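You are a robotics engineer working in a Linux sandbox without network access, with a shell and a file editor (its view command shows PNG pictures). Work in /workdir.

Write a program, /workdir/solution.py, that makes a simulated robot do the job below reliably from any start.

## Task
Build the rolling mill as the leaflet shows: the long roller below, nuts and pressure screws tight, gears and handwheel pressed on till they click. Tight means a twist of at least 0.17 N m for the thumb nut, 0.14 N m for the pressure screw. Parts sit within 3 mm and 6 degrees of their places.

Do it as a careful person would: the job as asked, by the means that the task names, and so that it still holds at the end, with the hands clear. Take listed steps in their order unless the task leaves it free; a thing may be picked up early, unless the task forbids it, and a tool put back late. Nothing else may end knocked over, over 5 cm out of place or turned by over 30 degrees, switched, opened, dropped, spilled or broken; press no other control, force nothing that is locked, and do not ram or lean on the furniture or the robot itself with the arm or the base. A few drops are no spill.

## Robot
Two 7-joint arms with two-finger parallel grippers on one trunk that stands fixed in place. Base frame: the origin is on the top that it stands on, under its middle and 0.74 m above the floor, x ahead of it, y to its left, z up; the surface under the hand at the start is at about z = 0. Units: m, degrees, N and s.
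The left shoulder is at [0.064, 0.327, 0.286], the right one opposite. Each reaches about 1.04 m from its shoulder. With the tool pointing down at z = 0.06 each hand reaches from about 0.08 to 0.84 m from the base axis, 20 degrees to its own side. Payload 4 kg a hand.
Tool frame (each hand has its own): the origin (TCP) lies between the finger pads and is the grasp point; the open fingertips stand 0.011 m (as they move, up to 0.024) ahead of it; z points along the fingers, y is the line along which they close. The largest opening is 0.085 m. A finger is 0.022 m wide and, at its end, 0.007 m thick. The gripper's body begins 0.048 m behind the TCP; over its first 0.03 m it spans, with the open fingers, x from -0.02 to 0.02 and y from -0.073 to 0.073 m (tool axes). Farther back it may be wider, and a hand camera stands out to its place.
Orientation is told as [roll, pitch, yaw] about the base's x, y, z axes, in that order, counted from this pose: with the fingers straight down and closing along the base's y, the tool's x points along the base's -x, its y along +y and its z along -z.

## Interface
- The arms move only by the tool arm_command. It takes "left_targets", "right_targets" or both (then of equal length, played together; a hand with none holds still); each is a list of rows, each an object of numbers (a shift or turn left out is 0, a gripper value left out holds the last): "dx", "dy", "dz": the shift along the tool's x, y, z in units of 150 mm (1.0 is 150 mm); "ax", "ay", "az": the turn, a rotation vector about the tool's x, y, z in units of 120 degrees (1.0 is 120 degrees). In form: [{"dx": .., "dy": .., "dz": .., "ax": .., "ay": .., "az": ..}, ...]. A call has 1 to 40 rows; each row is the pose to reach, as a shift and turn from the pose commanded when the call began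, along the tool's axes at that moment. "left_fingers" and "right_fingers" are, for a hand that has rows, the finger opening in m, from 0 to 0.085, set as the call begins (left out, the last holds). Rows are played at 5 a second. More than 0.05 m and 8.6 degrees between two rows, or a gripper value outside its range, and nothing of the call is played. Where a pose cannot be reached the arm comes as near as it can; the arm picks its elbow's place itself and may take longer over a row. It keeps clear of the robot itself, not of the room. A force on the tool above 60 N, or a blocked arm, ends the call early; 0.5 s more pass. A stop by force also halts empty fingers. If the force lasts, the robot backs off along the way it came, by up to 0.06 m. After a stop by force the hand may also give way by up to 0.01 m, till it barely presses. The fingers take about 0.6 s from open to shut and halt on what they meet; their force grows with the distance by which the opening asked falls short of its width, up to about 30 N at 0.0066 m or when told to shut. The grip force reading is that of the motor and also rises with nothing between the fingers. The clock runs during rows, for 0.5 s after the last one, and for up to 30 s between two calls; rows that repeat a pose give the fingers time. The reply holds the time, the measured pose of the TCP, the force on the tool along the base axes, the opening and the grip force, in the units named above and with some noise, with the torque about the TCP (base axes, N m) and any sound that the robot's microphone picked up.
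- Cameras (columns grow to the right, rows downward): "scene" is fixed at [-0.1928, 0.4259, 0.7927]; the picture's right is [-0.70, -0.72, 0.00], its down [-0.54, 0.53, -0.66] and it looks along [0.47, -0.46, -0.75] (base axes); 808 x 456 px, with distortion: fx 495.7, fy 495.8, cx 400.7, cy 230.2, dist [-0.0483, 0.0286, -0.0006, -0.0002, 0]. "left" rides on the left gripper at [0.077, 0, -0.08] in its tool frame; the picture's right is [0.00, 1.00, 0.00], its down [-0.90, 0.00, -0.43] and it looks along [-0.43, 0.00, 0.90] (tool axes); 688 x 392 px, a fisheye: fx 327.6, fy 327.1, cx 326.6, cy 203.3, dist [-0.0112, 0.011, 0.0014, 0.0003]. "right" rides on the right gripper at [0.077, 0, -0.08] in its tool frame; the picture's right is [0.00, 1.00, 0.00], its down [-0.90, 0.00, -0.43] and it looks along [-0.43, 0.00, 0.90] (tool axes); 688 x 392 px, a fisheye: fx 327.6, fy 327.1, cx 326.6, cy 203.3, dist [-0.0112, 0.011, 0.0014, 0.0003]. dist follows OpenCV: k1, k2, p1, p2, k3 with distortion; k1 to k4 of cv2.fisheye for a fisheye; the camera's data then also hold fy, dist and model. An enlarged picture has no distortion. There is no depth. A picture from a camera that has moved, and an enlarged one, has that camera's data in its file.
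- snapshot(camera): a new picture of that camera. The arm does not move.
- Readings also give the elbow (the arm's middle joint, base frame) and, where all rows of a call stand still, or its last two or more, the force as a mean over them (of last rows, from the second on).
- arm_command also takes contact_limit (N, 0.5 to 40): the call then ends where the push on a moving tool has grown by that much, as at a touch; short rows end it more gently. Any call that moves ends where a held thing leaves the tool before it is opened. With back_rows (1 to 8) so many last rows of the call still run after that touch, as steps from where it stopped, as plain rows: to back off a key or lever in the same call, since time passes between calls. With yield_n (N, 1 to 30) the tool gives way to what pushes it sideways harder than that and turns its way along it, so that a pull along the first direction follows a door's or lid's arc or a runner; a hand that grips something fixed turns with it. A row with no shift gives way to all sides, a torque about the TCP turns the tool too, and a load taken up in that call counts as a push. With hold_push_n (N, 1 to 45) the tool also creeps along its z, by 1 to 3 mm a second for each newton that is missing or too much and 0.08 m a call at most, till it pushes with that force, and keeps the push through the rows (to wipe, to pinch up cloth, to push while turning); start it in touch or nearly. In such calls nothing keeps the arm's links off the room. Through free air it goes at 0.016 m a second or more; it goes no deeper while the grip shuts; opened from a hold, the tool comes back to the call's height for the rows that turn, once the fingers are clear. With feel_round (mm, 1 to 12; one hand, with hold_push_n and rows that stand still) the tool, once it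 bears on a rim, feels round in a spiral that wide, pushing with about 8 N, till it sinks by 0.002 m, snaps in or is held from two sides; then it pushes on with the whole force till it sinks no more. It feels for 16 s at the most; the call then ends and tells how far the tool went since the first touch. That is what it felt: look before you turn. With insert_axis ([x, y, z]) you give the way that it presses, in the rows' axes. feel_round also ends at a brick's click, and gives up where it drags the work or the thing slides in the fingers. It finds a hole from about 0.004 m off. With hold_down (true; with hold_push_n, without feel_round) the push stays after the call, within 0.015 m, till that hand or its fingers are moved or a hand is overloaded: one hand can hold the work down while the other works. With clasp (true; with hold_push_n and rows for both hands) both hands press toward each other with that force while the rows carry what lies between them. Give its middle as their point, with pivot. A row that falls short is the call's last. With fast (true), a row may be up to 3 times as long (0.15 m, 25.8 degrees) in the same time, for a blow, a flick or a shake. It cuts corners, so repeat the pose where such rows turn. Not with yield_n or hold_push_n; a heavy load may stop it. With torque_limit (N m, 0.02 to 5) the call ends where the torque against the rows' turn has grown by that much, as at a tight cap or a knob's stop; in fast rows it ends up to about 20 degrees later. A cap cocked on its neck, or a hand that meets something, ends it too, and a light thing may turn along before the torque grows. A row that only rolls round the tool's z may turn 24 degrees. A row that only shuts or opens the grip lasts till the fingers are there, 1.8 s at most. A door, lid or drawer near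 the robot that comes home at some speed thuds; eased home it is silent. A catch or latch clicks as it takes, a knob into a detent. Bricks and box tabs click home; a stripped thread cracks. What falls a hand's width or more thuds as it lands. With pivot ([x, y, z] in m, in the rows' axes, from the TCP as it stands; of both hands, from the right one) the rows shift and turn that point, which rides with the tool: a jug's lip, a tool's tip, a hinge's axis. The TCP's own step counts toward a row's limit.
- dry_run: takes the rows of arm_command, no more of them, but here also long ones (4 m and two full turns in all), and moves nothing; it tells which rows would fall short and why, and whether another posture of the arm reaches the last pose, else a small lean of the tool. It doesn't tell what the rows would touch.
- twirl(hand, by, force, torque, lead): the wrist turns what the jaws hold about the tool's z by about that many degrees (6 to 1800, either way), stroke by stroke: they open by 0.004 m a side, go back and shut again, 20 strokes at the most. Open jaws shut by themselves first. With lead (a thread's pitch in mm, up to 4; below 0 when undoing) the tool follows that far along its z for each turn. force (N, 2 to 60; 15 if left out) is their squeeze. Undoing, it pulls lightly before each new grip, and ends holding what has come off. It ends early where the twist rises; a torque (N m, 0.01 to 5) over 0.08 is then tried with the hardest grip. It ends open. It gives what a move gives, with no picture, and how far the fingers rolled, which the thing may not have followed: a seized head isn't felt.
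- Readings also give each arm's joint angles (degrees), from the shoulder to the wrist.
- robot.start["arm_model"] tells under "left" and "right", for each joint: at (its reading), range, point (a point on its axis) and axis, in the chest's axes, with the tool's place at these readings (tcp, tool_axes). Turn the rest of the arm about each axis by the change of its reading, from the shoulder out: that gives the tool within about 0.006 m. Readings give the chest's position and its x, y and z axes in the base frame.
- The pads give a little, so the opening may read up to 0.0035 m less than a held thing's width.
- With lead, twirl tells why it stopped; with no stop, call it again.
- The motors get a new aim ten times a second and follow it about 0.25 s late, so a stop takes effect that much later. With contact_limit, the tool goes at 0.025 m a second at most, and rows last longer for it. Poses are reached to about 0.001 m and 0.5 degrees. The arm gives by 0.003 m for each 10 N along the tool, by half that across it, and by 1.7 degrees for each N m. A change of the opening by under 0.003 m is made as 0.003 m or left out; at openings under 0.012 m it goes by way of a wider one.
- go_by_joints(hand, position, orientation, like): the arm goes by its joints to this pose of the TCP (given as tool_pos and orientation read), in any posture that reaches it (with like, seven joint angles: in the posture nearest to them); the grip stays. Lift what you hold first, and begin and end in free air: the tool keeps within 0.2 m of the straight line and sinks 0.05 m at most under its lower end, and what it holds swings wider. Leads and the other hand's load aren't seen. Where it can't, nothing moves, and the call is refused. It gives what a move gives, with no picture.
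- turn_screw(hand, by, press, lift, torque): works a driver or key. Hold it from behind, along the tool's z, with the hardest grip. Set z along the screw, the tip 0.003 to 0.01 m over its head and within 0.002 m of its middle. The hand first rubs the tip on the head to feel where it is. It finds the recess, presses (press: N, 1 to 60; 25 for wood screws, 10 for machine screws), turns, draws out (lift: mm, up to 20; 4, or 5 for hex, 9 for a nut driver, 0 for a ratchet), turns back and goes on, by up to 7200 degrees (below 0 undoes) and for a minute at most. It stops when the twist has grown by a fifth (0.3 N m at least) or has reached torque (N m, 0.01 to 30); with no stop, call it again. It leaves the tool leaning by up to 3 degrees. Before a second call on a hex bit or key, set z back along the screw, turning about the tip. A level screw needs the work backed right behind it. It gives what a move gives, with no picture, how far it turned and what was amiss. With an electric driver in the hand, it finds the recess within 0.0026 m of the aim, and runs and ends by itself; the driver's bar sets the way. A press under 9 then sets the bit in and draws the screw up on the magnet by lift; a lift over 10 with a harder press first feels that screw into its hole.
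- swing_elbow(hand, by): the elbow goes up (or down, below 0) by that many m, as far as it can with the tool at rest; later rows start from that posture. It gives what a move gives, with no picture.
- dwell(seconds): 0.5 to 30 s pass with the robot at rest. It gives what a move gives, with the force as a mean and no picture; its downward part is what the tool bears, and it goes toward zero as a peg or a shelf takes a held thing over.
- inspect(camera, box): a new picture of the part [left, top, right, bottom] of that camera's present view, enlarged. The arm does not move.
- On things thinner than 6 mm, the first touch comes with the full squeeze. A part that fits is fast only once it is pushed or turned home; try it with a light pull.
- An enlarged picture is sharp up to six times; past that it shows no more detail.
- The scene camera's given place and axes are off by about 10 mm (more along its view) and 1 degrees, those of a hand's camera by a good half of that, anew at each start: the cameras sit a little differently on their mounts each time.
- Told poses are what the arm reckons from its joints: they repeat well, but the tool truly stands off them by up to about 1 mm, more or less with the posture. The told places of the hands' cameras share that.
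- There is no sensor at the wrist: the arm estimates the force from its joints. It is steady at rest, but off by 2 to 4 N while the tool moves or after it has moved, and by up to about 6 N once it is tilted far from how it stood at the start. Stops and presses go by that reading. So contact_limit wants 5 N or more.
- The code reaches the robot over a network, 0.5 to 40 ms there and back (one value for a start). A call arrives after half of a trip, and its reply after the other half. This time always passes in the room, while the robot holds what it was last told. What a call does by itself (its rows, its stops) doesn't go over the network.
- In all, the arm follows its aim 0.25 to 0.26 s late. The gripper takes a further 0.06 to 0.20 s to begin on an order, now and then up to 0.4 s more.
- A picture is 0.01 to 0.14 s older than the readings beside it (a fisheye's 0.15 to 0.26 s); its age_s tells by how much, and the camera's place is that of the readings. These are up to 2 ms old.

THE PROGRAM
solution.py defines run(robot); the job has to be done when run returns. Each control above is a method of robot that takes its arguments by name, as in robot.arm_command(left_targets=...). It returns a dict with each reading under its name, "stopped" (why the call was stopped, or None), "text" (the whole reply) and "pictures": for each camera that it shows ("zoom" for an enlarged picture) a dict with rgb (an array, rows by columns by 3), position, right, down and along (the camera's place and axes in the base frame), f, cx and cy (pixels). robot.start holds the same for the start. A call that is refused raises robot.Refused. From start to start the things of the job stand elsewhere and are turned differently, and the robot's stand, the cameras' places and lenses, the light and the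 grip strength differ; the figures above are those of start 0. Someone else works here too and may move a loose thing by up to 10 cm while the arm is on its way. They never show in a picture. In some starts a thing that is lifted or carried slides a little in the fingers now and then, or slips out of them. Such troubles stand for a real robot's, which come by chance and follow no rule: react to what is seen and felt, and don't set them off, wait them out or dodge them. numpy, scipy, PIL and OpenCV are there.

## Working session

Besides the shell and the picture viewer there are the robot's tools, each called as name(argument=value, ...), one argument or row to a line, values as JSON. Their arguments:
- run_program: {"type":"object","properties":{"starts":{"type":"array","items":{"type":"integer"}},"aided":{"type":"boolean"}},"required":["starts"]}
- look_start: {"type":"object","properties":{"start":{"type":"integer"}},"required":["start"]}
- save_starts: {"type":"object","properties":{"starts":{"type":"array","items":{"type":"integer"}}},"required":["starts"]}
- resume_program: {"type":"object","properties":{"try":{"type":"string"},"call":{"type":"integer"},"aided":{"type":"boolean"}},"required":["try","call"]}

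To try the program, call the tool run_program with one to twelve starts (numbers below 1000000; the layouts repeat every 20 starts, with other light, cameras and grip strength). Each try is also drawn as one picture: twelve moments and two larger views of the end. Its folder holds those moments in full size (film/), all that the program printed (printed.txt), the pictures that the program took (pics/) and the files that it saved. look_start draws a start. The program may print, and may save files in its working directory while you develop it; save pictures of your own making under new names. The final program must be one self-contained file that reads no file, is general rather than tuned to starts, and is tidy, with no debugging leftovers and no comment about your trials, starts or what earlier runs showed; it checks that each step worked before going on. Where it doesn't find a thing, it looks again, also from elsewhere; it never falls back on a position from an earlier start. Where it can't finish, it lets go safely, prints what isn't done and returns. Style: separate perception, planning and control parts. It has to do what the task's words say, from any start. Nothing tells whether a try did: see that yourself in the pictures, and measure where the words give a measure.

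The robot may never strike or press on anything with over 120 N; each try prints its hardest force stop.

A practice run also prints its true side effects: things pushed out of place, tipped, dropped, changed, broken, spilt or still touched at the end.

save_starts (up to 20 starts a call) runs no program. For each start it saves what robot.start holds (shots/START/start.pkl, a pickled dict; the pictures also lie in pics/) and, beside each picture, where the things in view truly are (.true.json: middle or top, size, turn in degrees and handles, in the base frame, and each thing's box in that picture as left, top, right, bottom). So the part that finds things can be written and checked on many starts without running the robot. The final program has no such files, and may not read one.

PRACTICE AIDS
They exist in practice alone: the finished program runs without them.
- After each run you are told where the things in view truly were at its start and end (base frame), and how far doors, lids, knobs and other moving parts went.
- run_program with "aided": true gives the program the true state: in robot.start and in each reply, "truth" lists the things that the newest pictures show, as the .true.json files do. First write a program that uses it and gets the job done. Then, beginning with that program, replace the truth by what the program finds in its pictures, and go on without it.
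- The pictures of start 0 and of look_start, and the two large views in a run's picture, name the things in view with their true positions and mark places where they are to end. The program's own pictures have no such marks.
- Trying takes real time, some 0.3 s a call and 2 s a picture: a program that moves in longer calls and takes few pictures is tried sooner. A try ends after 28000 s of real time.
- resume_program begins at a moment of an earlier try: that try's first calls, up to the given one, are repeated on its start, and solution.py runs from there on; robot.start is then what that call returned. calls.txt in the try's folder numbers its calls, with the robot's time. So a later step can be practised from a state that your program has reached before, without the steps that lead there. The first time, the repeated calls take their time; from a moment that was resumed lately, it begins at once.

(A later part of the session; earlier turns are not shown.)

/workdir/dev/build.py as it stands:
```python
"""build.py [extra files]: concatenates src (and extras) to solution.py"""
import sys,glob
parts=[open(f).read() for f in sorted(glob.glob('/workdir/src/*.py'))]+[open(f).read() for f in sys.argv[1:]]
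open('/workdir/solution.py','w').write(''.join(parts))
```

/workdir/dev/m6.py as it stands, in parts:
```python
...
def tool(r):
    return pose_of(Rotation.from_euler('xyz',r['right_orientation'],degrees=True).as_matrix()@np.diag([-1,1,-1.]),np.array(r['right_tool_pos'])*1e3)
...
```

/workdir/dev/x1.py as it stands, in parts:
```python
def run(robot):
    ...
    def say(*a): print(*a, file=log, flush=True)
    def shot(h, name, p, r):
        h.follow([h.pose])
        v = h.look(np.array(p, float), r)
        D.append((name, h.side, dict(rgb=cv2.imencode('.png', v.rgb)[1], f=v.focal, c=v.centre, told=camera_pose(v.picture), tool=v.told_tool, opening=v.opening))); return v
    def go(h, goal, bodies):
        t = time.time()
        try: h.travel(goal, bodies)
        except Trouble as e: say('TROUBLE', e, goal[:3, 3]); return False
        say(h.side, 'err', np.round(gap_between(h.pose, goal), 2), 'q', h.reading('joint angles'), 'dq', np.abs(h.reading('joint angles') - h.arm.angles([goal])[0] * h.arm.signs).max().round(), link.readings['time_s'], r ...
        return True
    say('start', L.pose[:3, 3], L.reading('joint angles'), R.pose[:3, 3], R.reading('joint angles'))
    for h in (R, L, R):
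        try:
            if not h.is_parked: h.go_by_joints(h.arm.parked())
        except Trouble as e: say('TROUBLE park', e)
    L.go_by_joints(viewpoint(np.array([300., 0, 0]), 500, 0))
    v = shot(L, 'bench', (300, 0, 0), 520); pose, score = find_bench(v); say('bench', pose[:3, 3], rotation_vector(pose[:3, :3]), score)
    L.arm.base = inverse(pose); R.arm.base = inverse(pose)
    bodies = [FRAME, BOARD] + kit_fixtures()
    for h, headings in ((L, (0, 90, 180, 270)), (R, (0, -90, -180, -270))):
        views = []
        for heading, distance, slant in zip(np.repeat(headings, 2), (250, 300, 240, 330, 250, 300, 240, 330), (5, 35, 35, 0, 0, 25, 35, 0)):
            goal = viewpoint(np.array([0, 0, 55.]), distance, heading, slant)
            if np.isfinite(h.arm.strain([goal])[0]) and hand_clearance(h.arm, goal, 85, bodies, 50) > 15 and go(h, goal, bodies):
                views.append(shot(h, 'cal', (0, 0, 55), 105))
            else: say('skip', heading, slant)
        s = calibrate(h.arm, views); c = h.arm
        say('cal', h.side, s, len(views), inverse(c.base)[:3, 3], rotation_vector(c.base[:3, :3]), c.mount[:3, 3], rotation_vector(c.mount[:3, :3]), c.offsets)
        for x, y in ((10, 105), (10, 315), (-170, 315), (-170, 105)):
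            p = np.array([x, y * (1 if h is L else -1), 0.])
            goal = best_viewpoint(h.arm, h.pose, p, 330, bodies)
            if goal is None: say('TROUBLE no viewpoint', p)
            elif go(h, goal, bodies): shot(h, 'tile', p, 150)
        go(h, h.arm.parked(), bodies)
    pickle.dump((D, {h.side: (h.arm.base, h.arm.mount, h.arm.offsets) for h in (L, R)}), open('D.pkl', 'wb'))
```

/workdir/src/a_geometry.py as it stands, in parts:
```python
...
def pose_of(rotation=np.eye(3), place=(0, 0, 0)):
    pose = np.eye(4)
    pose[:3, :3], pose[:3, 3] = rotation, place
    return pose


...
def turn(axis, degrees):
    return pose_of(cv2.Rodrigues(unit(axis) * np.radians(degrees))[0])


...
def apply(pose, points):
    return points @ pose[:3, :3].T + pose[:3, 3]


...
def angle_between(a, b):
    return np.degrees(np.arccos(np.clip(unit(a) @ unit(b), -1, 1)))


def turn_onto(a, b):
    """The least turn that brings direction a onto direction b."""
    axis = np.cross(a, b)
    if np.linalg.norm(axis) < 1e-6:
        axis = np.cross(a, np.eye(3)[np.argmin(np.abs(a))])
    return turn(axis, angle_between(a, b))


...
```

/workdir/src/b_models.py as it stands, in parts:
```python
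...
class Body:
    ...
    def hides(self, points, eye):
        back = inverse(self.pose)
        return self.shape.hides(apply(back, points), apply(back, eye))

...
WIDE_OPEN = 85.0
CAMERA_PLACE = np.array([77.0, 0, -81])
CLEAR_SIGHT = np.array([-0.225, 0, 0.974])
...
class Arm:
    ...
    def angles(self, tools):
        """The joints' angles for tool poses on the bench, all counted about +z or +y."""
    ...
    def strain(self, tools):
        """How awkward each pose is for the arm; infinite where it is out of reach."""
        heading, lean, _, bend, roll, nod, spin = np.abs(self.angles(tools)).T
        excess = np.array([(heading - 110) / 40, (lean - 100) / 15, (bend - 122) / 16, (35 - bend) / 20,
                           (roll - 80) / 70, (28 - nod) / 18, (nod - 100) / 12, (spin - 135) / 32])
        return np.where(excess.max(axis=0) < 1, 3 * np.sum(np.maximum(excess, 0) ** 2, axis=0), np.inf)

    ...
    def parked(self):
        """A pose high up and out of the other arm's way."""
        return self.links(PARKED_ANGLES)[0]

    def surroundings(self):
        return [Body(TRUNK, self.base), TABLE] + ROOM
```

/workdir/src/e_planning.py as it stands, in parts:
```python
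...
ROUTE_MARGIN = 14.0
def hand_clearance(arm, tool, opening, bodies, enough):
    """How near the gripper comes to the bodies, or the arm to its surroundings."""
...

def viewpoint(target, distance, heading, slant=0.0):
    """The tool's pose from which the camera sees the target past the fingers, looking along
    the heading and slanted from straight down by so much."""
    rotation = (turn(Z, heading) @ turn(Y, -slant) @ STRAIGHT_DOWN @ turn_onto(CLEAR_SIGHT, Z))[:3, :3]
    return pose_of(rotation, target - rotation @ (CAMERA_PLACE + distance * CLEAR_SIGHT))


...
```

```bash
cd /workdir; python - <<'EOF'
import re
p='src/e_planning.py'; s=open(p).read()
i=s.index('def viewpoint(')
s=s[:i]+'''def slanted(heading, slant):
    """The direction that is turned from straight down towards the heading by so much."""
    return apply(turn(Z, heading) @ turn(Y, -slant), -Z)


def viewpoint(target, distance, sight, heading):
    """The tool's pose from which the camera sees the target past the fingers, along the sight."""
    rotation = (turn_onto(-Z, sight) @ turn(Z, heading) @ STRAIGHT_DOWN @ turn_onto(CLEAR_SIGHT, Z))[:3, :3]
    return pose_of(rotation, target - rotation @ (CAMERA_PLACE + distance * CLEAR_SIGHT))


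def best_viewpoint(arm, start, target, distance, sight, bodies):
    """An easy, free pose near the start from which to see the target about along the sight, or None."""
    sights = [sight] + [apply(turn_onto(-Z, sight), slanted(heading, slant))
                        for slant in (12, 25) for heading in range(0, 360, 60)]
    tools = np.array([viewpoint(target, distance, some, heading) for some in sights for heading in range(0, 360, 30)])
    strains = arm.strain(tools)
    costs = (np.where(strains < 2.5, strains, np.inf) + np.abs(arm.angles(tools) - arm.angles([start])).max(axis=1) / 90
             + np.array([angle_between(apply(tool, CLEAR_SIGHT) - tool[:3, 3], sight) for tool in tools]) / 5)
    for k in np.argsort(costs)[:np.isfinite(costs).sum()]:
        in_sight = not any(body.hides(target[None] + Z, apply(tools[k], CAMERA_PLACE))[0]
                           for body in arm.surroundings())
        if in_sight and hand_clearance(arm, tools[k], WIDE_OPEN, bodies, ROUTE_MARGIN) >= ROUTE_MARGIN:
            return tools[k]
    return None
'''
open(p,'w').write(s)
p='dev/x1.py'; s=open(p).read()
s=s.replace("viewpoint(np.array([300., 0, 0]), 500, 0)","viewpoint(np.array([300., 0, 0]), 500, -Z, 0)")
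s=s.replace("viewpoint(np.array([0, 0, 55.]), distance, heading, slant)","viewpoint(np.array([0, 0, 55.]), distance, slanted(heading, slant), heading)")
i=s.index("        for x, y in ((10, 105)"); j=s.index("        go(h, h.arm.parked(), bodies)")
s=s[:i]+'''        sg = 1 if h is L else -1
        tiles = ((15, 105), (15, 315), (-165, 315), (-165, 105))
        for heading, order in ((-90 * sg, tiles), (90 * sg, tiles[::-1])):
          for x, y in order:
            p = np.array([x, y * sg, 15.])
            goal = best_viewpoint(h.arm, h.pose, p, 330, slanted(heading, 22), bodies)
            if goal is None: say('TROUBLE no viewpoint', p)
            elif go(h, goal, bodies): shot(h, 'tile', p, 150)
'''+s[j:]
open(p,'w').write(s)
EOF
python dev/build.py dev/x1.py; python -c "import solution"
```

```text
(no output)
```

run_program(
  starts=[0,1,2,4,5,7,9,12,14,17],
)

```text
start 0: the program ran to its end; ended at 177 s after 100 calls; force stops 0; side effects: none; picture: runs/014_start0/film.png
truly, at the start (base frame, m): short bearing block middle [0.128, 0.174, 0.007], turned -6.0 degrees; tall bearing block middle [0.231, 0.079, 0.027], turned 124.0 degrees; short bearing block middle [0.23, 0.222, 0.019], turned -90.0 degrees; short bearing block middle [0.312, 0.274, 0.019], turned 59.0 degrees; tall bearing block middle [0.353, 0.054, 0.027], turned -171.0 degrees; short bearing block middle [0.292, 0.222, 0.019], turned -90.0 degrees; long roller middle [0.38, 0.158, 0.027], turned 180.0 degrees; short roller middle [0.4, -0.254, 0.027], turned 180.0 degrees; top bridge middle [0.323, -0.248, 0.027], turned -90.0 degrees; brass gear middle [0.245, -0.224, 0.027], turned 180.0 degrees; black gear middle [0.245, -0.279, 0.027], turned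 180.0 degrees; handwheel middle [0.245, -0.34, 0.05], turned 180.0 degrees; thumb nut middle [0.165, -0.1, 0.008], turned -178.0 degrees; pressure screw middle [0.121, -0.241, 0.011], turned -139.0 degrees; thumb nut middle [0.242, 0.147, 0.02], turned -123.0 degrees; pressure screw middle [0.198, 0.021, 0.021], turned -154.0 degrees
truly, at the end (base frame, m): short bearing block middle [0.128, 0.174, 0.007], turned -6.0 degrees; tall bearing block middle [0.231, 0.079, 0.027], turned 124.0 degrees; short bearing block middle [0.23, 0.222, 0.019], turned -90.0 degrees; short bearing block middle [0.312, 0.274, 0.019], turned 59.0 degrees; tall bearing block middle [0.353, 0.054, 0.027], turned -171.0 degrees; short bearing block middle [0.292, 0.222, 0.019], turned -90.0 degrees; long roller middle [0.38, 0.158, 0.027], turned 180.0 degrees; short roller middle [0.4, -0.254, 0.027], turned 180.0 degrees; top bridge middle [0.323, -0.248, 0.027], turned -90.0 degrees; brass gear middle [0.245, -0.224, 0.027], turned 180.0 degrees; black gear middle [0.245, -0.279, 0.027], turned 180.0 degrees; handwheel middle [0.245, -0.34, 0.05], turned 180.0 degrees; thumb nut middle [0.165, -0.1, 0.008], turned -178.0 degrees; pressure screw middle [0.121, -0.241, 0.011], turned -139.0 degrees; thumb nut middle [0.242, 0.147, 0.02], turned -123.0 degrees; pressure screw middle [0.198, 0.021, 0.021], turned -154.0 degrees

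start 1: the program ran to its end; ended at 185 s after 105 calls; force stops 0; side effects: none; picture: runs/014_start1/film.png
truly, at the start (base frame, m): short bearing block middle [0.232, -0.033, 0.019], turned 51.0 degrees; tall bearing block middle [0.122, 0.023, 0.015], turned 90.0 degrees; short bearing block middle [0.23, 0.172, 0.019], turned -90.0 degrees; short bearing block middle [0.306, 0.246, 0.013], turned 114.0 degrees; tall bearing block middle [0.32, 0.121, 0.027], turned -99.0 degrees; short bearing block middle [0.292, 0.172, 0.019], turned -90.0 degrees; long roller middle [0.38, 0.108, 0.027], turned 180.0 degrees; short roller middle [0.4, -0.304, 0.027], turned 180.0 degrees; top bridge middle [0.323, -0.298, 0.027], turned -90.0 degrees; brass gear middle [0.245, -0.274, 0.027], turned 180.0 degrees; black gear middle [0.245, -0.329, 0.027], turned 180.0 degrees; handwheel middle [0.245, -0.39, 0.05], turned 180.0 degrees; thumb nut middle [0.232, -0.177, 0.02], turned -167.0 degrees; pressure screw middle [0.19, -0.304, 0.02], turned 178.0 degrees; thumb nut middle [0.157, -0.214, 0.008], turned -7.0 degrees; pressure screw middle [0.128, 0.107, 0.01], turned 89.0 degrees
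truly, at the end (base frame, m): short bearing block middle [0.232, -0.033, 0.019], turned 51.0 degrees; tall bearing block middle [0.122, 0.023, 0.015], turned 90.0 degrees; short bearing block middle [0.23, 0.172, 0.019], turned -90.0 degrees; short bearing block middle [0.306, 0.246, 0.013], turned 114.0 degrees; tall bearing block middle [0.32, 0.121, 0.027], turned -99.0 degrees; short bearing block middle [0.292, 0.172, 0.019], turned -90.0 degrees; long roller middle [0.38, 0.108, 0.027], turned 180.0 degrees; short roller middle [0.4, -0.304, 0.027], turned 180.0 degrees; top bridge middle [0.323, -0.298, 0.027], turned -90.0 degrees; brass gear middle [0.245, -0.274, 0.027], turned 180.0 degrees; black gear middle [0.245, -0.329, 0.027], turned 180.0 degrees; handwheel middle [0.245, -0.39, 0.05], turned 180.0 degrees; thumb nut middle [0.232, -0.177, 0.02], turned -167.0 degrees; pressure screw middle [0.19, -0.304, 0.02], turned 178.0 degrees; thumb nut middle [0.157, -0.214, 0.008], turned -7.0 degrees; pressure screw middle [0.128, 0.107, 0.01], turned 89.0 degrees

start 2: the program ran to its end; ended at 184 s after 104 calls; force stops 0; side effects: none; picture: runs/014_start2/film.png
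truly, at the start (base frame, m): short bearing block middle [0.191, 0.089, 0.019], turned 38.0 degrees; tall bearing block middle [0.217, -0.047, 0.027], turned -83.0 degrees; short bearing block middle [0.23, 0.222, 0.019], turned -90.0 degrees; short bearing block middle [0.177, 0.26, 0.013], turned -151.0 degrees; tall bearing block middle [0.295, 0.099, 0.027], turned -78.0 degrees; short bearing block middle [0.292, 0.222, 0.019], turned -90.0 degrees; long roller middle [0.38, 0.158, 0.027], turned 180.0 degrees; short roller middle [0.4, -0.254, 0.027], turned 180.0 degrees; top bridge middle [0.323, -0.248, 0.027], turned -90.0 degrees; brass gear middle [0.245, -0.224, 0.027], turned 180.0 degrees; black gear middle [0.245, -0.279, 0.027], turned 180.0 degrees; handwheel middle [0.245, -0.34, 0.05], turned 180.0 degrees; thumb nut middle [0.182, 0.0, 0.012], turned -29.0 degrees; pressure screw middle [0.115, -0.196, 0.011], turned 171.0 degrees; thumb nut middle [0.177, -0.17, 0.009], turned 16.0 degrees; pressure screw middle [0.151, -0.117, 0.011], turned -136.0 degrees
truly, at the end (base frame, m): short bearing block middle [0.191, 0.089, 0.019], turned 38.0 degrees; tall bearing block middle [0.217, -0.047, 0.027], turned -83.0 degrees; short bearing block middle [0.23, 0.222, 0.019], turned -90.0 degrees; short bearing block middle [0.177, 0.26, 0.013], turned -151.0 degrees; tall bearing block middle [0.295, 0.099, 0.027], turned -78.0 degrees; short bearing block middle [0.292, 0.222, 0.019], turned -90.0 degrees; long roller middle [0.38, 0.158, 0.027], turned 180.0 degrees; short roller middle [0.4, -0.254, 0.027], turned 180.0 degrees; top bridge middle [0.323, -0.248, 0.027], turned -90.0 degrees; brass gear middle [0.245, -0.224, 0.027], turned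 180.0 degrees; black gear middle [0.245, -0.279, 0.027], turned 180.0 degrees; handwheel middle [0.245, -0.34, 0.05], turned 180.0 degrees; thumb nut middle [0.182, 0.0, 0.012], turned -29.0 degrees; pressure screw middle [0.115, -0.196, 0.011], turned 171.0 degrees; thumb nut middle [0.177, -0.17, 0.009], turned 16.0 degrees; pressure screw middle [0.151, -0.117, 0.011], turned -136.0 degrees

start 4: the program ran to its end; ended at 188 s after 105 calls; force stops 0; side effects: none; picture: runs/014_start4/film.png
truly, at the start (base frame, m): short bearing block middle [0.231, -0.032, 0.019], turned -156.0 degrees; tall bearing block middle [0.157, 0.283, 0.011], turned 138.0 degrees; short bearing block middle [0.23, 0.322, 0.019], turned -90.0 degrees; short bearing block middle [0.28, 0.194, 0.019], turned -105.0 degrees; tall bearing block middle [0.388, 0.148, 0.027], turned 65.0 degrees; short bearing block middle [0.292, 0.322, 0.019], turned -90.0 degrees; long roller middle [0.38, 0.258, 0.027], turned 180.0 degrees; short roller middle [0.4, -0.154, 0.027], turned 180.0 degrees; top bridge middle [0.323, -0.148, 0.027], turned -90.0 degrees; brass gear middle [0.245, -0.124, 0.027], turned 180.0 degrees; black gear middle [0.245, -0.179, 0.027], turned 180.0 degrees; handwheel middle [0.245, -0.24, 0.05], turned 180.0 degrees; thumb nut middle [0.22, -0.087, 0.02], turned 75.0 degrees; pressure screw middle [0.156, 0.186, 0.01], turned 156.0 degrees; thumb nut middle [0.146, -0.158, 0.008], turned -85.0 degrees; pressure screw middle [0.142, -0.084, 0.011], turned 144.0 degrees
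truly, at the end (base frame, m): short bearing block middle [0.231, -0.032, 0.019], turned -156.0 degrees; tall bearing block middle [0.157, 0.283, 0.011], turned 138.0 degrees; short bearing block middle [0.23, 0.322, 0.019], turned -90.0 degrees; short bearing block middle [0.28, 0.194, 0.019], turned -105.0 degrees; tall bearing block middle [0.388, 0.148, 0.027], turned 65.0 degrees; short bearing block middle [0.292, 0.322, 0.019], turned -90.0 degrees; long roller middle [0.38, 0.258, 0.027], turned 180.0 degrees; short roller middle [0.4, -0.154, 0.027], turned 180.0 degrees; top bridge middle [0.323, -0.148, 0.027], turned -90.0 degrees; brass gear middle [0.245, -0.124, 0.027], turned 180.0 degrees; black gear middle [0.245, -0.179, 0.027], turned 180.0 degrees; handwheel middle [0.245, -0.24, 0.05], turned 180.0 degrees; thumb nut middle [0.22, -0.087, 0.02], turned 75.0 degrees; pressure screw middle [0.156, 0.186, 0.01], turned 156.0 degrees; thumb nut middle [0.146, -0.158, 0.008], turned -85.0 degrees; pressure screw middle [0.142, -0.084, 0.011], turned 144.0 degrees

start 5: the program ran to its end; ended at 180 s after 103 calls; force stops 0; side effects: none; picture: runs/014_start5/film.png
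truly, at the start (base frame, m): short bearing block middle [0.117, 0.042, 0.007], turned -109.0 degrees; tall bearing block middle [0.231, 0.006, 0.027], turned -93.0 degrees; short bearing block middle [0.23, 0.172, 0.019], turned -90.0 degrees; short bearing block middle [0.372, 0.223, 0.019], turned 83.0 degrees; tall bearing block middle [0.428, 0.206, 0.027], turned 17.0 degrees; short bearing block middle [0.292, 0.172, 0.019], turned -90.0 degrees; long roller middle [0.38, 0.108, 0.027], turned 180.0 degrees; short roller middle [0.4, -0.304, 0.027], turned 180.0 degrees; top bridge middle [0.323, -0.298, 0.027], turned -90.0 degrees; brass gear middle [0.245, -0.274, 0.027], turned 180.0 degrees; black gear middle [0.245, -0.329, 0.027], turned 180.0 degrees; handwheel middle [0.245, -0.39, 0.05], turned -180.0 degrees; thumb nut middle [0.169, -0.059, 0.008], turned 53.0 degrees; pressure screw middle [0.148, -0.346, 0.011], turned 81.0 degrees; thumb nut middle [0.166, -0.256, 0.008], turned -74.0 degrees; pressure screw middle [0.195, -0.116, 0.02], turned -165.0 degrees
truly, at the end (base frame, m): short bearing block middle [0.117, 0.042, 0.007], turned -109.0 degrees; tall bearing block middle [0.231, 0.006, 0.027], turned -93.0 degrees; short bearing block middle [0.23, 0.172, 0.019], turned -90.0 degrees; short bearing block middle [0.372, 0.223, 0.019], turned 83.0 degrees; tall bearing block middle [0.428, 0.206, 0.027], turned 17.0 degrees; short bearing block middle [0.292, 0.172, 0.019], turned -90.0 degrees; long roller middle [0.38, 0.108, 0.027], turned 180.0 degrees; short roller middle [0.4, -0.304, 0.027], turned 180.0 degrees; top bridge middle [0.323, -0.298, 0.027], turned -90.0 degrees; brass gear middle [0.245, -0.274, 0.027],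 turned 180.0 degrees; black gear middle [0.245, -0.329, 0.027], turned 180.0 degrees; handwheel middle [0.245, -0.39, 0.05], turned -180.0 degrees; thumb nut middle [0.169, -0.059, 0.008], turned 53.0 degrees; pressure screw middle [0.148, -0.346, 0.011], turned 81.0 degrees; thumb nut middle [0.166, -0.256, 0.008], turned -74.0 degrees; pressure screw middle [0.195, -0.116, 0.02], turned -165.0 degrees

start 7: the program ran to its end; ended at 182 s after 104 calls; force stops 0; side effects: none; picture: runs/014_start7/film.png
truly, at the start (base frame, m): short bearing block middle [0.224, 0.158, 0.019], turned 165.0 degrees; tall bearing block middle [0.164, 0.239, 0.015], turned -142.0 degrees; short bearing block middle [0.23, 0.272, 0.019], turned -90.0 degrees; short bearing block middle [0.27, 0.097, 0.019], turned 16.0 degrees; tall bearing block middle [0.179, 0.323, 0.022], turned -41.0 degrees; short bearing block middle [0.292, 0.272, 0.019], turned -90.0 degrees; long roller middle [0.38, 0.208, 0.027], turned 180.0 degrees; short roller middle [0.4, -0.204, 0.027], turned 180.0 degrees; top bridge middle [0.323, -0.198, 0.027], turned -90.0 degrees; brass gear middle [0.245, -0.174, 0.027], turned 180.0 degrees; black gear middle [0.245, -0.229, 0.027], turned 180.0 degrees; handwheel middle [0.245, -0.29, 0.05], turned 180.0 degrees; thumb nut middle [0.138, -0.191, 0.008], turned -112.0 degrees; pressure screw middle [0.154, -0.095, 0.011], turned -93.0 degrees; thumb nut middle [0.242, 0.027, 0.02], turned 10.0 degrees; pressure screw middle [0.161, -0.248, 0.011], turned -108.0 degrees
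truly, at the end (base frame, m): short bearing block middle [0.224, 0.158, 0.019], turned 165.0 degrees; tall bearing block middle [0.164, 0.239, 0.015], turned -142.0 degrees; short bearing block middle [0.23, 0.272, 0.019], turned -90.0 degrees; short bearing block middle [0.27, 0.097, 0.019], turned 16.0 degrees; tall bearing block middle [0.179, 0.323, 0.022], turned -41.0 degrees; short bearing block middle [0.292, 0.272, 0.019], turned -90.0 degrees; long roller middle [0.38, 0.208, 0.027], turned 180.0 degrees; short roller middle [0.4, -0.204, 0.027], turned 180.0 degrees; top bridge middle [0.323, -0.198, 0.027], turned -90.0 degrees; brass gear middle [0.245, -0.174, 0.027], turned 180.0 degrees; black gear middle [0.245, -0.229, 0.027], turned 180.0 degrees; handwheel middle [0.245, -0.29, 0.05], turned 180.0 degrees; thumb nut middle [0.138, -0.191, 0.008], turned -112.0 degrees; pressure screw middle [0.154, -0.095, 0.011], turned -93.0 degrees; thumb nut middle [0.242, 0.027, 0.02], turned 10.0 degrees; pressure screw middle [0.161, -0.248, 0.011], turned -108.0 degrees

start 9: the program ran to its end; ended at 186 s after 103 calls; force stops 0; side effects: none; picture: runs/014_start9/film.png
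truly, at the start (base frame, m): short bearing block middle [0.126, 0.096, 0.014], turned -58.0 degrees; tall bearing block middle [0.071, 0.08, 0.015], turned 81.0 degrees; short bearing block middle [0.18, 0.222, 0.019], turned -90.0 degrees; short bearing block middle [0.295, 0.291, 0.015], turned 52.0 degrees; tall bearing block middle [0.234, 0.051, 0.027], turned 146.0 degrees; short bearing block middle [0.242, 0.222, 0.019], turned -90.0 degrees; long roller middle [0.33, 0.158, 0.027], turned 180.0 degrees; short roller middle [0.35, -0.254, 0.027], turned 180.0 degrees; top bridge middle [0.273, -0.248, 0.027], turned -90.0 degrees; brass gear middle [0.195, -0.224, 0.027], turned 180.0 degrees; black gear middle [0.195, -0.279, 0.027], turned 180.0 degrees; handwheel middle [0.195, -0.34, 0.05], turned 180.0 degrees; thumb nut middle [0.11, -0.241, 0.008], turned 69.0 degrees; pressure screw middle [0.122, -0.199, 0.017], turned -161.0 degrees; thumb nut middle [0.196, -0.151, 0.02], turned 15.0 degrees; pressure screw middle [0.165, 0.024, 0.023], turned 143.0 degrees
truly, at the end (base frame, m): short bearing block middle [0.126, 0.096, 0.014], turned -58.0 degrees; tall bearing block middle [0.071, 0.08, 0.015], turned 81.0 degrees; short bearing block middle [0.18, 0.222, 0.019], turned -90.0 degrees; short bearing block middle [0.295, 0.291, 0.015], turned 52.0 degrees; tall bearing block middle [0.234, 0.051, 0.027], turned 146.0 degrees; short bearing block middle [0.242, 0.222, 0.019], turned -90.0 degrees; long roller middle [0.33, 0.158, 0.027], turned 180.0 degrees; short roller middle [0.35, -0.254, 0.027], turned 180.0 degrees; top bridge middle [0.273, -0.248, 0.027], turned -90.0 degrees; brass gear middle [0.195, -0.224, 0.027], turned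 180.0 degrees; black gear middle [0.195, -0.279, 0.027], turned 180.0 degrees; handwheel middle [0.195, -0.34, 0.05], turned 180.0 degrees; thumb nut middle [0.11, -0.241, 0.008], turned 69.0 degrees; pressure screw middle [0.122, -0.199, 0.017], turned -161.0 degrees; thumb nut middle [0.196, -0.151, 0.02], turned 15.0 degrees; pressure screw middle [0.165, 0.024, 0.023], turned 143.0 degrees

start 12: the program ran to its end; ended at 186 s after 104 calls; force stops 0; side effects: none; picture: runs/014_start12/film.png
truly, at the start (base frame, m): short bearing block middle [0.255, 0.154, 0.019], turned 167.0 degrees; tall bearing block middle [0.167, 0.213, 0.015], turned 104.0 degrees; short bearing block middle [0.23, 0.322, 0.019], turned -90.0 degrees; short bearing block middle [0.336, 0.321, 0.019], turned 1.0 degrees; tall bearing block middle [0.332, 0.266, 0.027], turned 144.0 degrees; short bearing block middle [0.292, 0.322, 0.019], turned -90.0 degrees; long roller middle [0.38, 0.258, 0.027], turned 180.0 degrees; short roller middle [0.4, -0.154, 0.027], turned 180.0 degrees; top bridge middle [0.323, -0.148, 0.027], turned -90.0 degrees; brass gear middle [0.245, -0.124, 0.027], turned 180.0 degrees; black gear middle [0.245, -0.179, 0.027], turned 180.0 degrees; handwheel middle [0.245, -0.24, 0.05], turned 180.0 degrees; thumb nut middle [0.177, 0.139, 0.008], turned -132.0 degrees; pressure screw middle [0.246, -0.04, 0.023], turned -168.0 degrees; thumb nut middle [0.174, 0.032, 0.012], turned 92.0 degrees; pressure screw middle [0.173, -0.101, 0.011], turned -60.0 degrees
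truly, at the end (base frame, m): short bearing block middle [0.255, 0.154, 0.019], turned 167.0 degrees; tall bearing block middle [0.167, 0.213, 0.015], turned 104.0 degrees; short bearing block middle [0.23, 0.322, 0.019], turned -90.0 degrees; short bearing block middle [0.336, 0.321, 0.019], turned 1.0 degrees; tall bearing block middle [0.332, 0.266, 0.027], turned 144.0 degrees; short bearing block middle [0.292, 0.322, 0.019], turned -90.0 degrees; long roller middle [0.38, 0.258, 0.027], turned 180.0 degrees; short roller middle [0.4, -0.154, 0.027], turned 180.0 degrees; top bridge middle [0.323, -0.148, 0.027], turned -90.0 degrees; brass gear middle [0.245, -0.124, 0.027], turned 180.0 degrees; black gear middle [0.245, -0.179, 0.027], turned 180.0 degrees; handwheel middle [0.245, -0.24, 0.05], turned 180.0 degrees; thumb nut middle [0.177, 0.139, 0.008], turned -132.0 degrees; pressure screw middle [0.246, -0.04, 0.023], turned -168.0 degrees; thumb nut middle [0.174, 0.032, 0.012], turned 92.0 degrees; pressure screw middle [0.173, -0.101, 0.011], turned -60.0 degrees

start 14: the program ran to its end; ended at 188 s after 102 calls; force stops 0; side effects: none; picture: runs/014_start14/film.png
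truly, at the start (base frame, m): short bearing block middle [0.1, 0.234, 0.007], turned 4.0 degrees; tall bearing block middle [0.168, 0.251, 0.027], turned 82.0 degrees; short bearing block middle [0.18, 0.372, 0.019], turned -90.0 degrees; short bearing block middle [0.314, 0.411, 0.019], turned 12.0 degrees; tall bearing block middle [0.277, 0.008, 0.027], turned -9.0 degrees; short bearing block middle [0.242, 0.372, 0.019], turned -90.0 degrees; long roller middle [0.33, 0.308, 0.027], turned 180.0 degrees; short roller middle [0.35, -0.104, 0.027], turned 180.0 degrees; top bridge middle [0.273, -0.098, 0.027], turned -90.0 degrees; brass gear middle [0.195, -0.074, 0.027], turned 180.0 degrees; black gear middle [0.195, -0.129, 0.027], turned 180.0 degrees; handwheel middle [0.195, -0.19, 0.05], turned 180.0 degrees; thumb nut middle [0.2, 0.01, 0.02], turned 126.0 degrees; pressure screw middle [0.102, 0.16, 0.011], turned 159.0 degrees; thumb nut middle [0.143, -0.022, 0.02], turned 94.0 degrees; pressure screw middle [0.102, -0.095, 0.011], turned -79.0 degrees
truly, at the end (base frame, m): short bearing block middle [0.1, 0.234, 0.007], turned 4.0 degrees; tall bearing block middle [0.168, 0.251, 0.027], turned 82.0 degrees; short bearing block middle [0.18, 0.372, 0.019], turned -90.0 degrees; short bearing block middle [0.314, 0.411, 0.019], turned 12.0 degrees; tall bearing block middle [0.277, 0.008, 0.027], turned -9.0 degrees; short bearing block middle [0.242, 0.372, 0.019], turned -90.0 degrees; long roller middle [0.33, 0.308, 0.027], turned 180.0 degrees; short roller middle [0.35, -0.104, 0.027], turned 180.0 degrees; top bridge middle [0.273, -0.098, 0.027], turned -90.0 degrees; brass gear middle [0.195, -0.074, 0.027], turned 180.0 degrees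; black gear middle [0.195, -0.129, 0.027], turned 180.0 degrees; handwheel middle [0.195, -0.19, 0.05], turned 180.0 degrees; thumb nut middle [0.2, 0.01, 0.02], turned 126.0 degrees; pressure screw middle [0.102, 0.16, 0.011], turned 159.0 degrees; thumb nut middle [0.143, -0.022, 0.02], turned 94.0 degrees; pressure screw middle [0.102, -0.095, 0.011], turned -79.0 degrees

start 17: the program ran to its end; ended at 184 s after 105 calls; force stops 0; side effects: none; picture: runs/014_start17/film.png
truly, at the start (base frame, m): short bearing block middle [0.182, 0.034, 0.016], turned 41.0 degrees; tall bearing block middle [0.146, 0.114, 0.015], turned -90.0 degrees; short bearing block middle [0.23, 0.172, 0.019], turned -90.0 degrees; short bearing block middle [0.306, -0.007, 0.019], turned -46.0 degrees; tall bearing block middle [0.429, 0.124, 0.027], turned -4.0 degrees; short bearing block middle [0.292, 0.172, 0.019], turned -90.0 degrees; long roller middle [0.38, 0.108, 0.027], turned 180.0 degrees; short roller middle [0.4, -0.304, 0.027], turned 180.0 degrees; top bridge middle [0.323, -0.298, 0.027], turned -90.0 degrees; brass gear middle [0.245, -0.274, 0.027], turned 180.0 degrees; black gear middle [0.245, -0.329, 0.027], turned 180.0 degrees; handwheel middle [0.245, -0.39, 0.05], turned 180.0 degrees; thumb nut middle [0.124, 0.064, 0.008], turned 80.0 degrees; pressure screw middle [0.169, -0.121, 0.015], turned 162.0 degrees; thumb nut middle [0.143, -0.208, 0.008], turned -127.0 degrees; pressure screw middle [0.172, -0.03, 0.016], turned 170.0 degrees
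truly, at the end (base frame, m): short bearing block middle [0.182, 0.034, 0.016], turned 41.0 degrees; tall bearing block middle [0.146, 0.114, 0.015], turned -90.0 degrees; short bearing block middle [0.23, 0.172, 0.019], turned -90.0 degrees; short bearing block middle [0.306, -0.007, 0.019], turned -46.0 degrees; tall bearing block middle [0.429, 0.124, 0.027], turned -4.0 degrees; short bearing block middle [0.292, 0.172, 0.019], turned -90.0 degrees; long roller middle [0.38, 0.108, 0.027], turned 180.0 degrees; short roller middle [0.4, -0.304, 0.027], turned 180.0 degrees; top bridge middle [0.323, -0.298, 0.027], turned -90.0 degrees; brass gear middle [0.245, -0.274, 0.027], turned 180.0 degrees; black gear middle [0.245, -0.329, 0.027], turned 180.0 degrees; handwheel middle [0.245, -0.39, 0.05], turned 180.0 degrees; thumb nut middle [0.124, 0.064, 0.008], turned 80.0 degrees; pressure screw middle [0.169, -0.121, 0.015], turned 162.0 degrees; thumb nut middle [0.143, -0.208, 0.008], turned -127.0 degrees; pressure screw middle [0.172, -0.03, 0.016], turned 170.0 degrees
```

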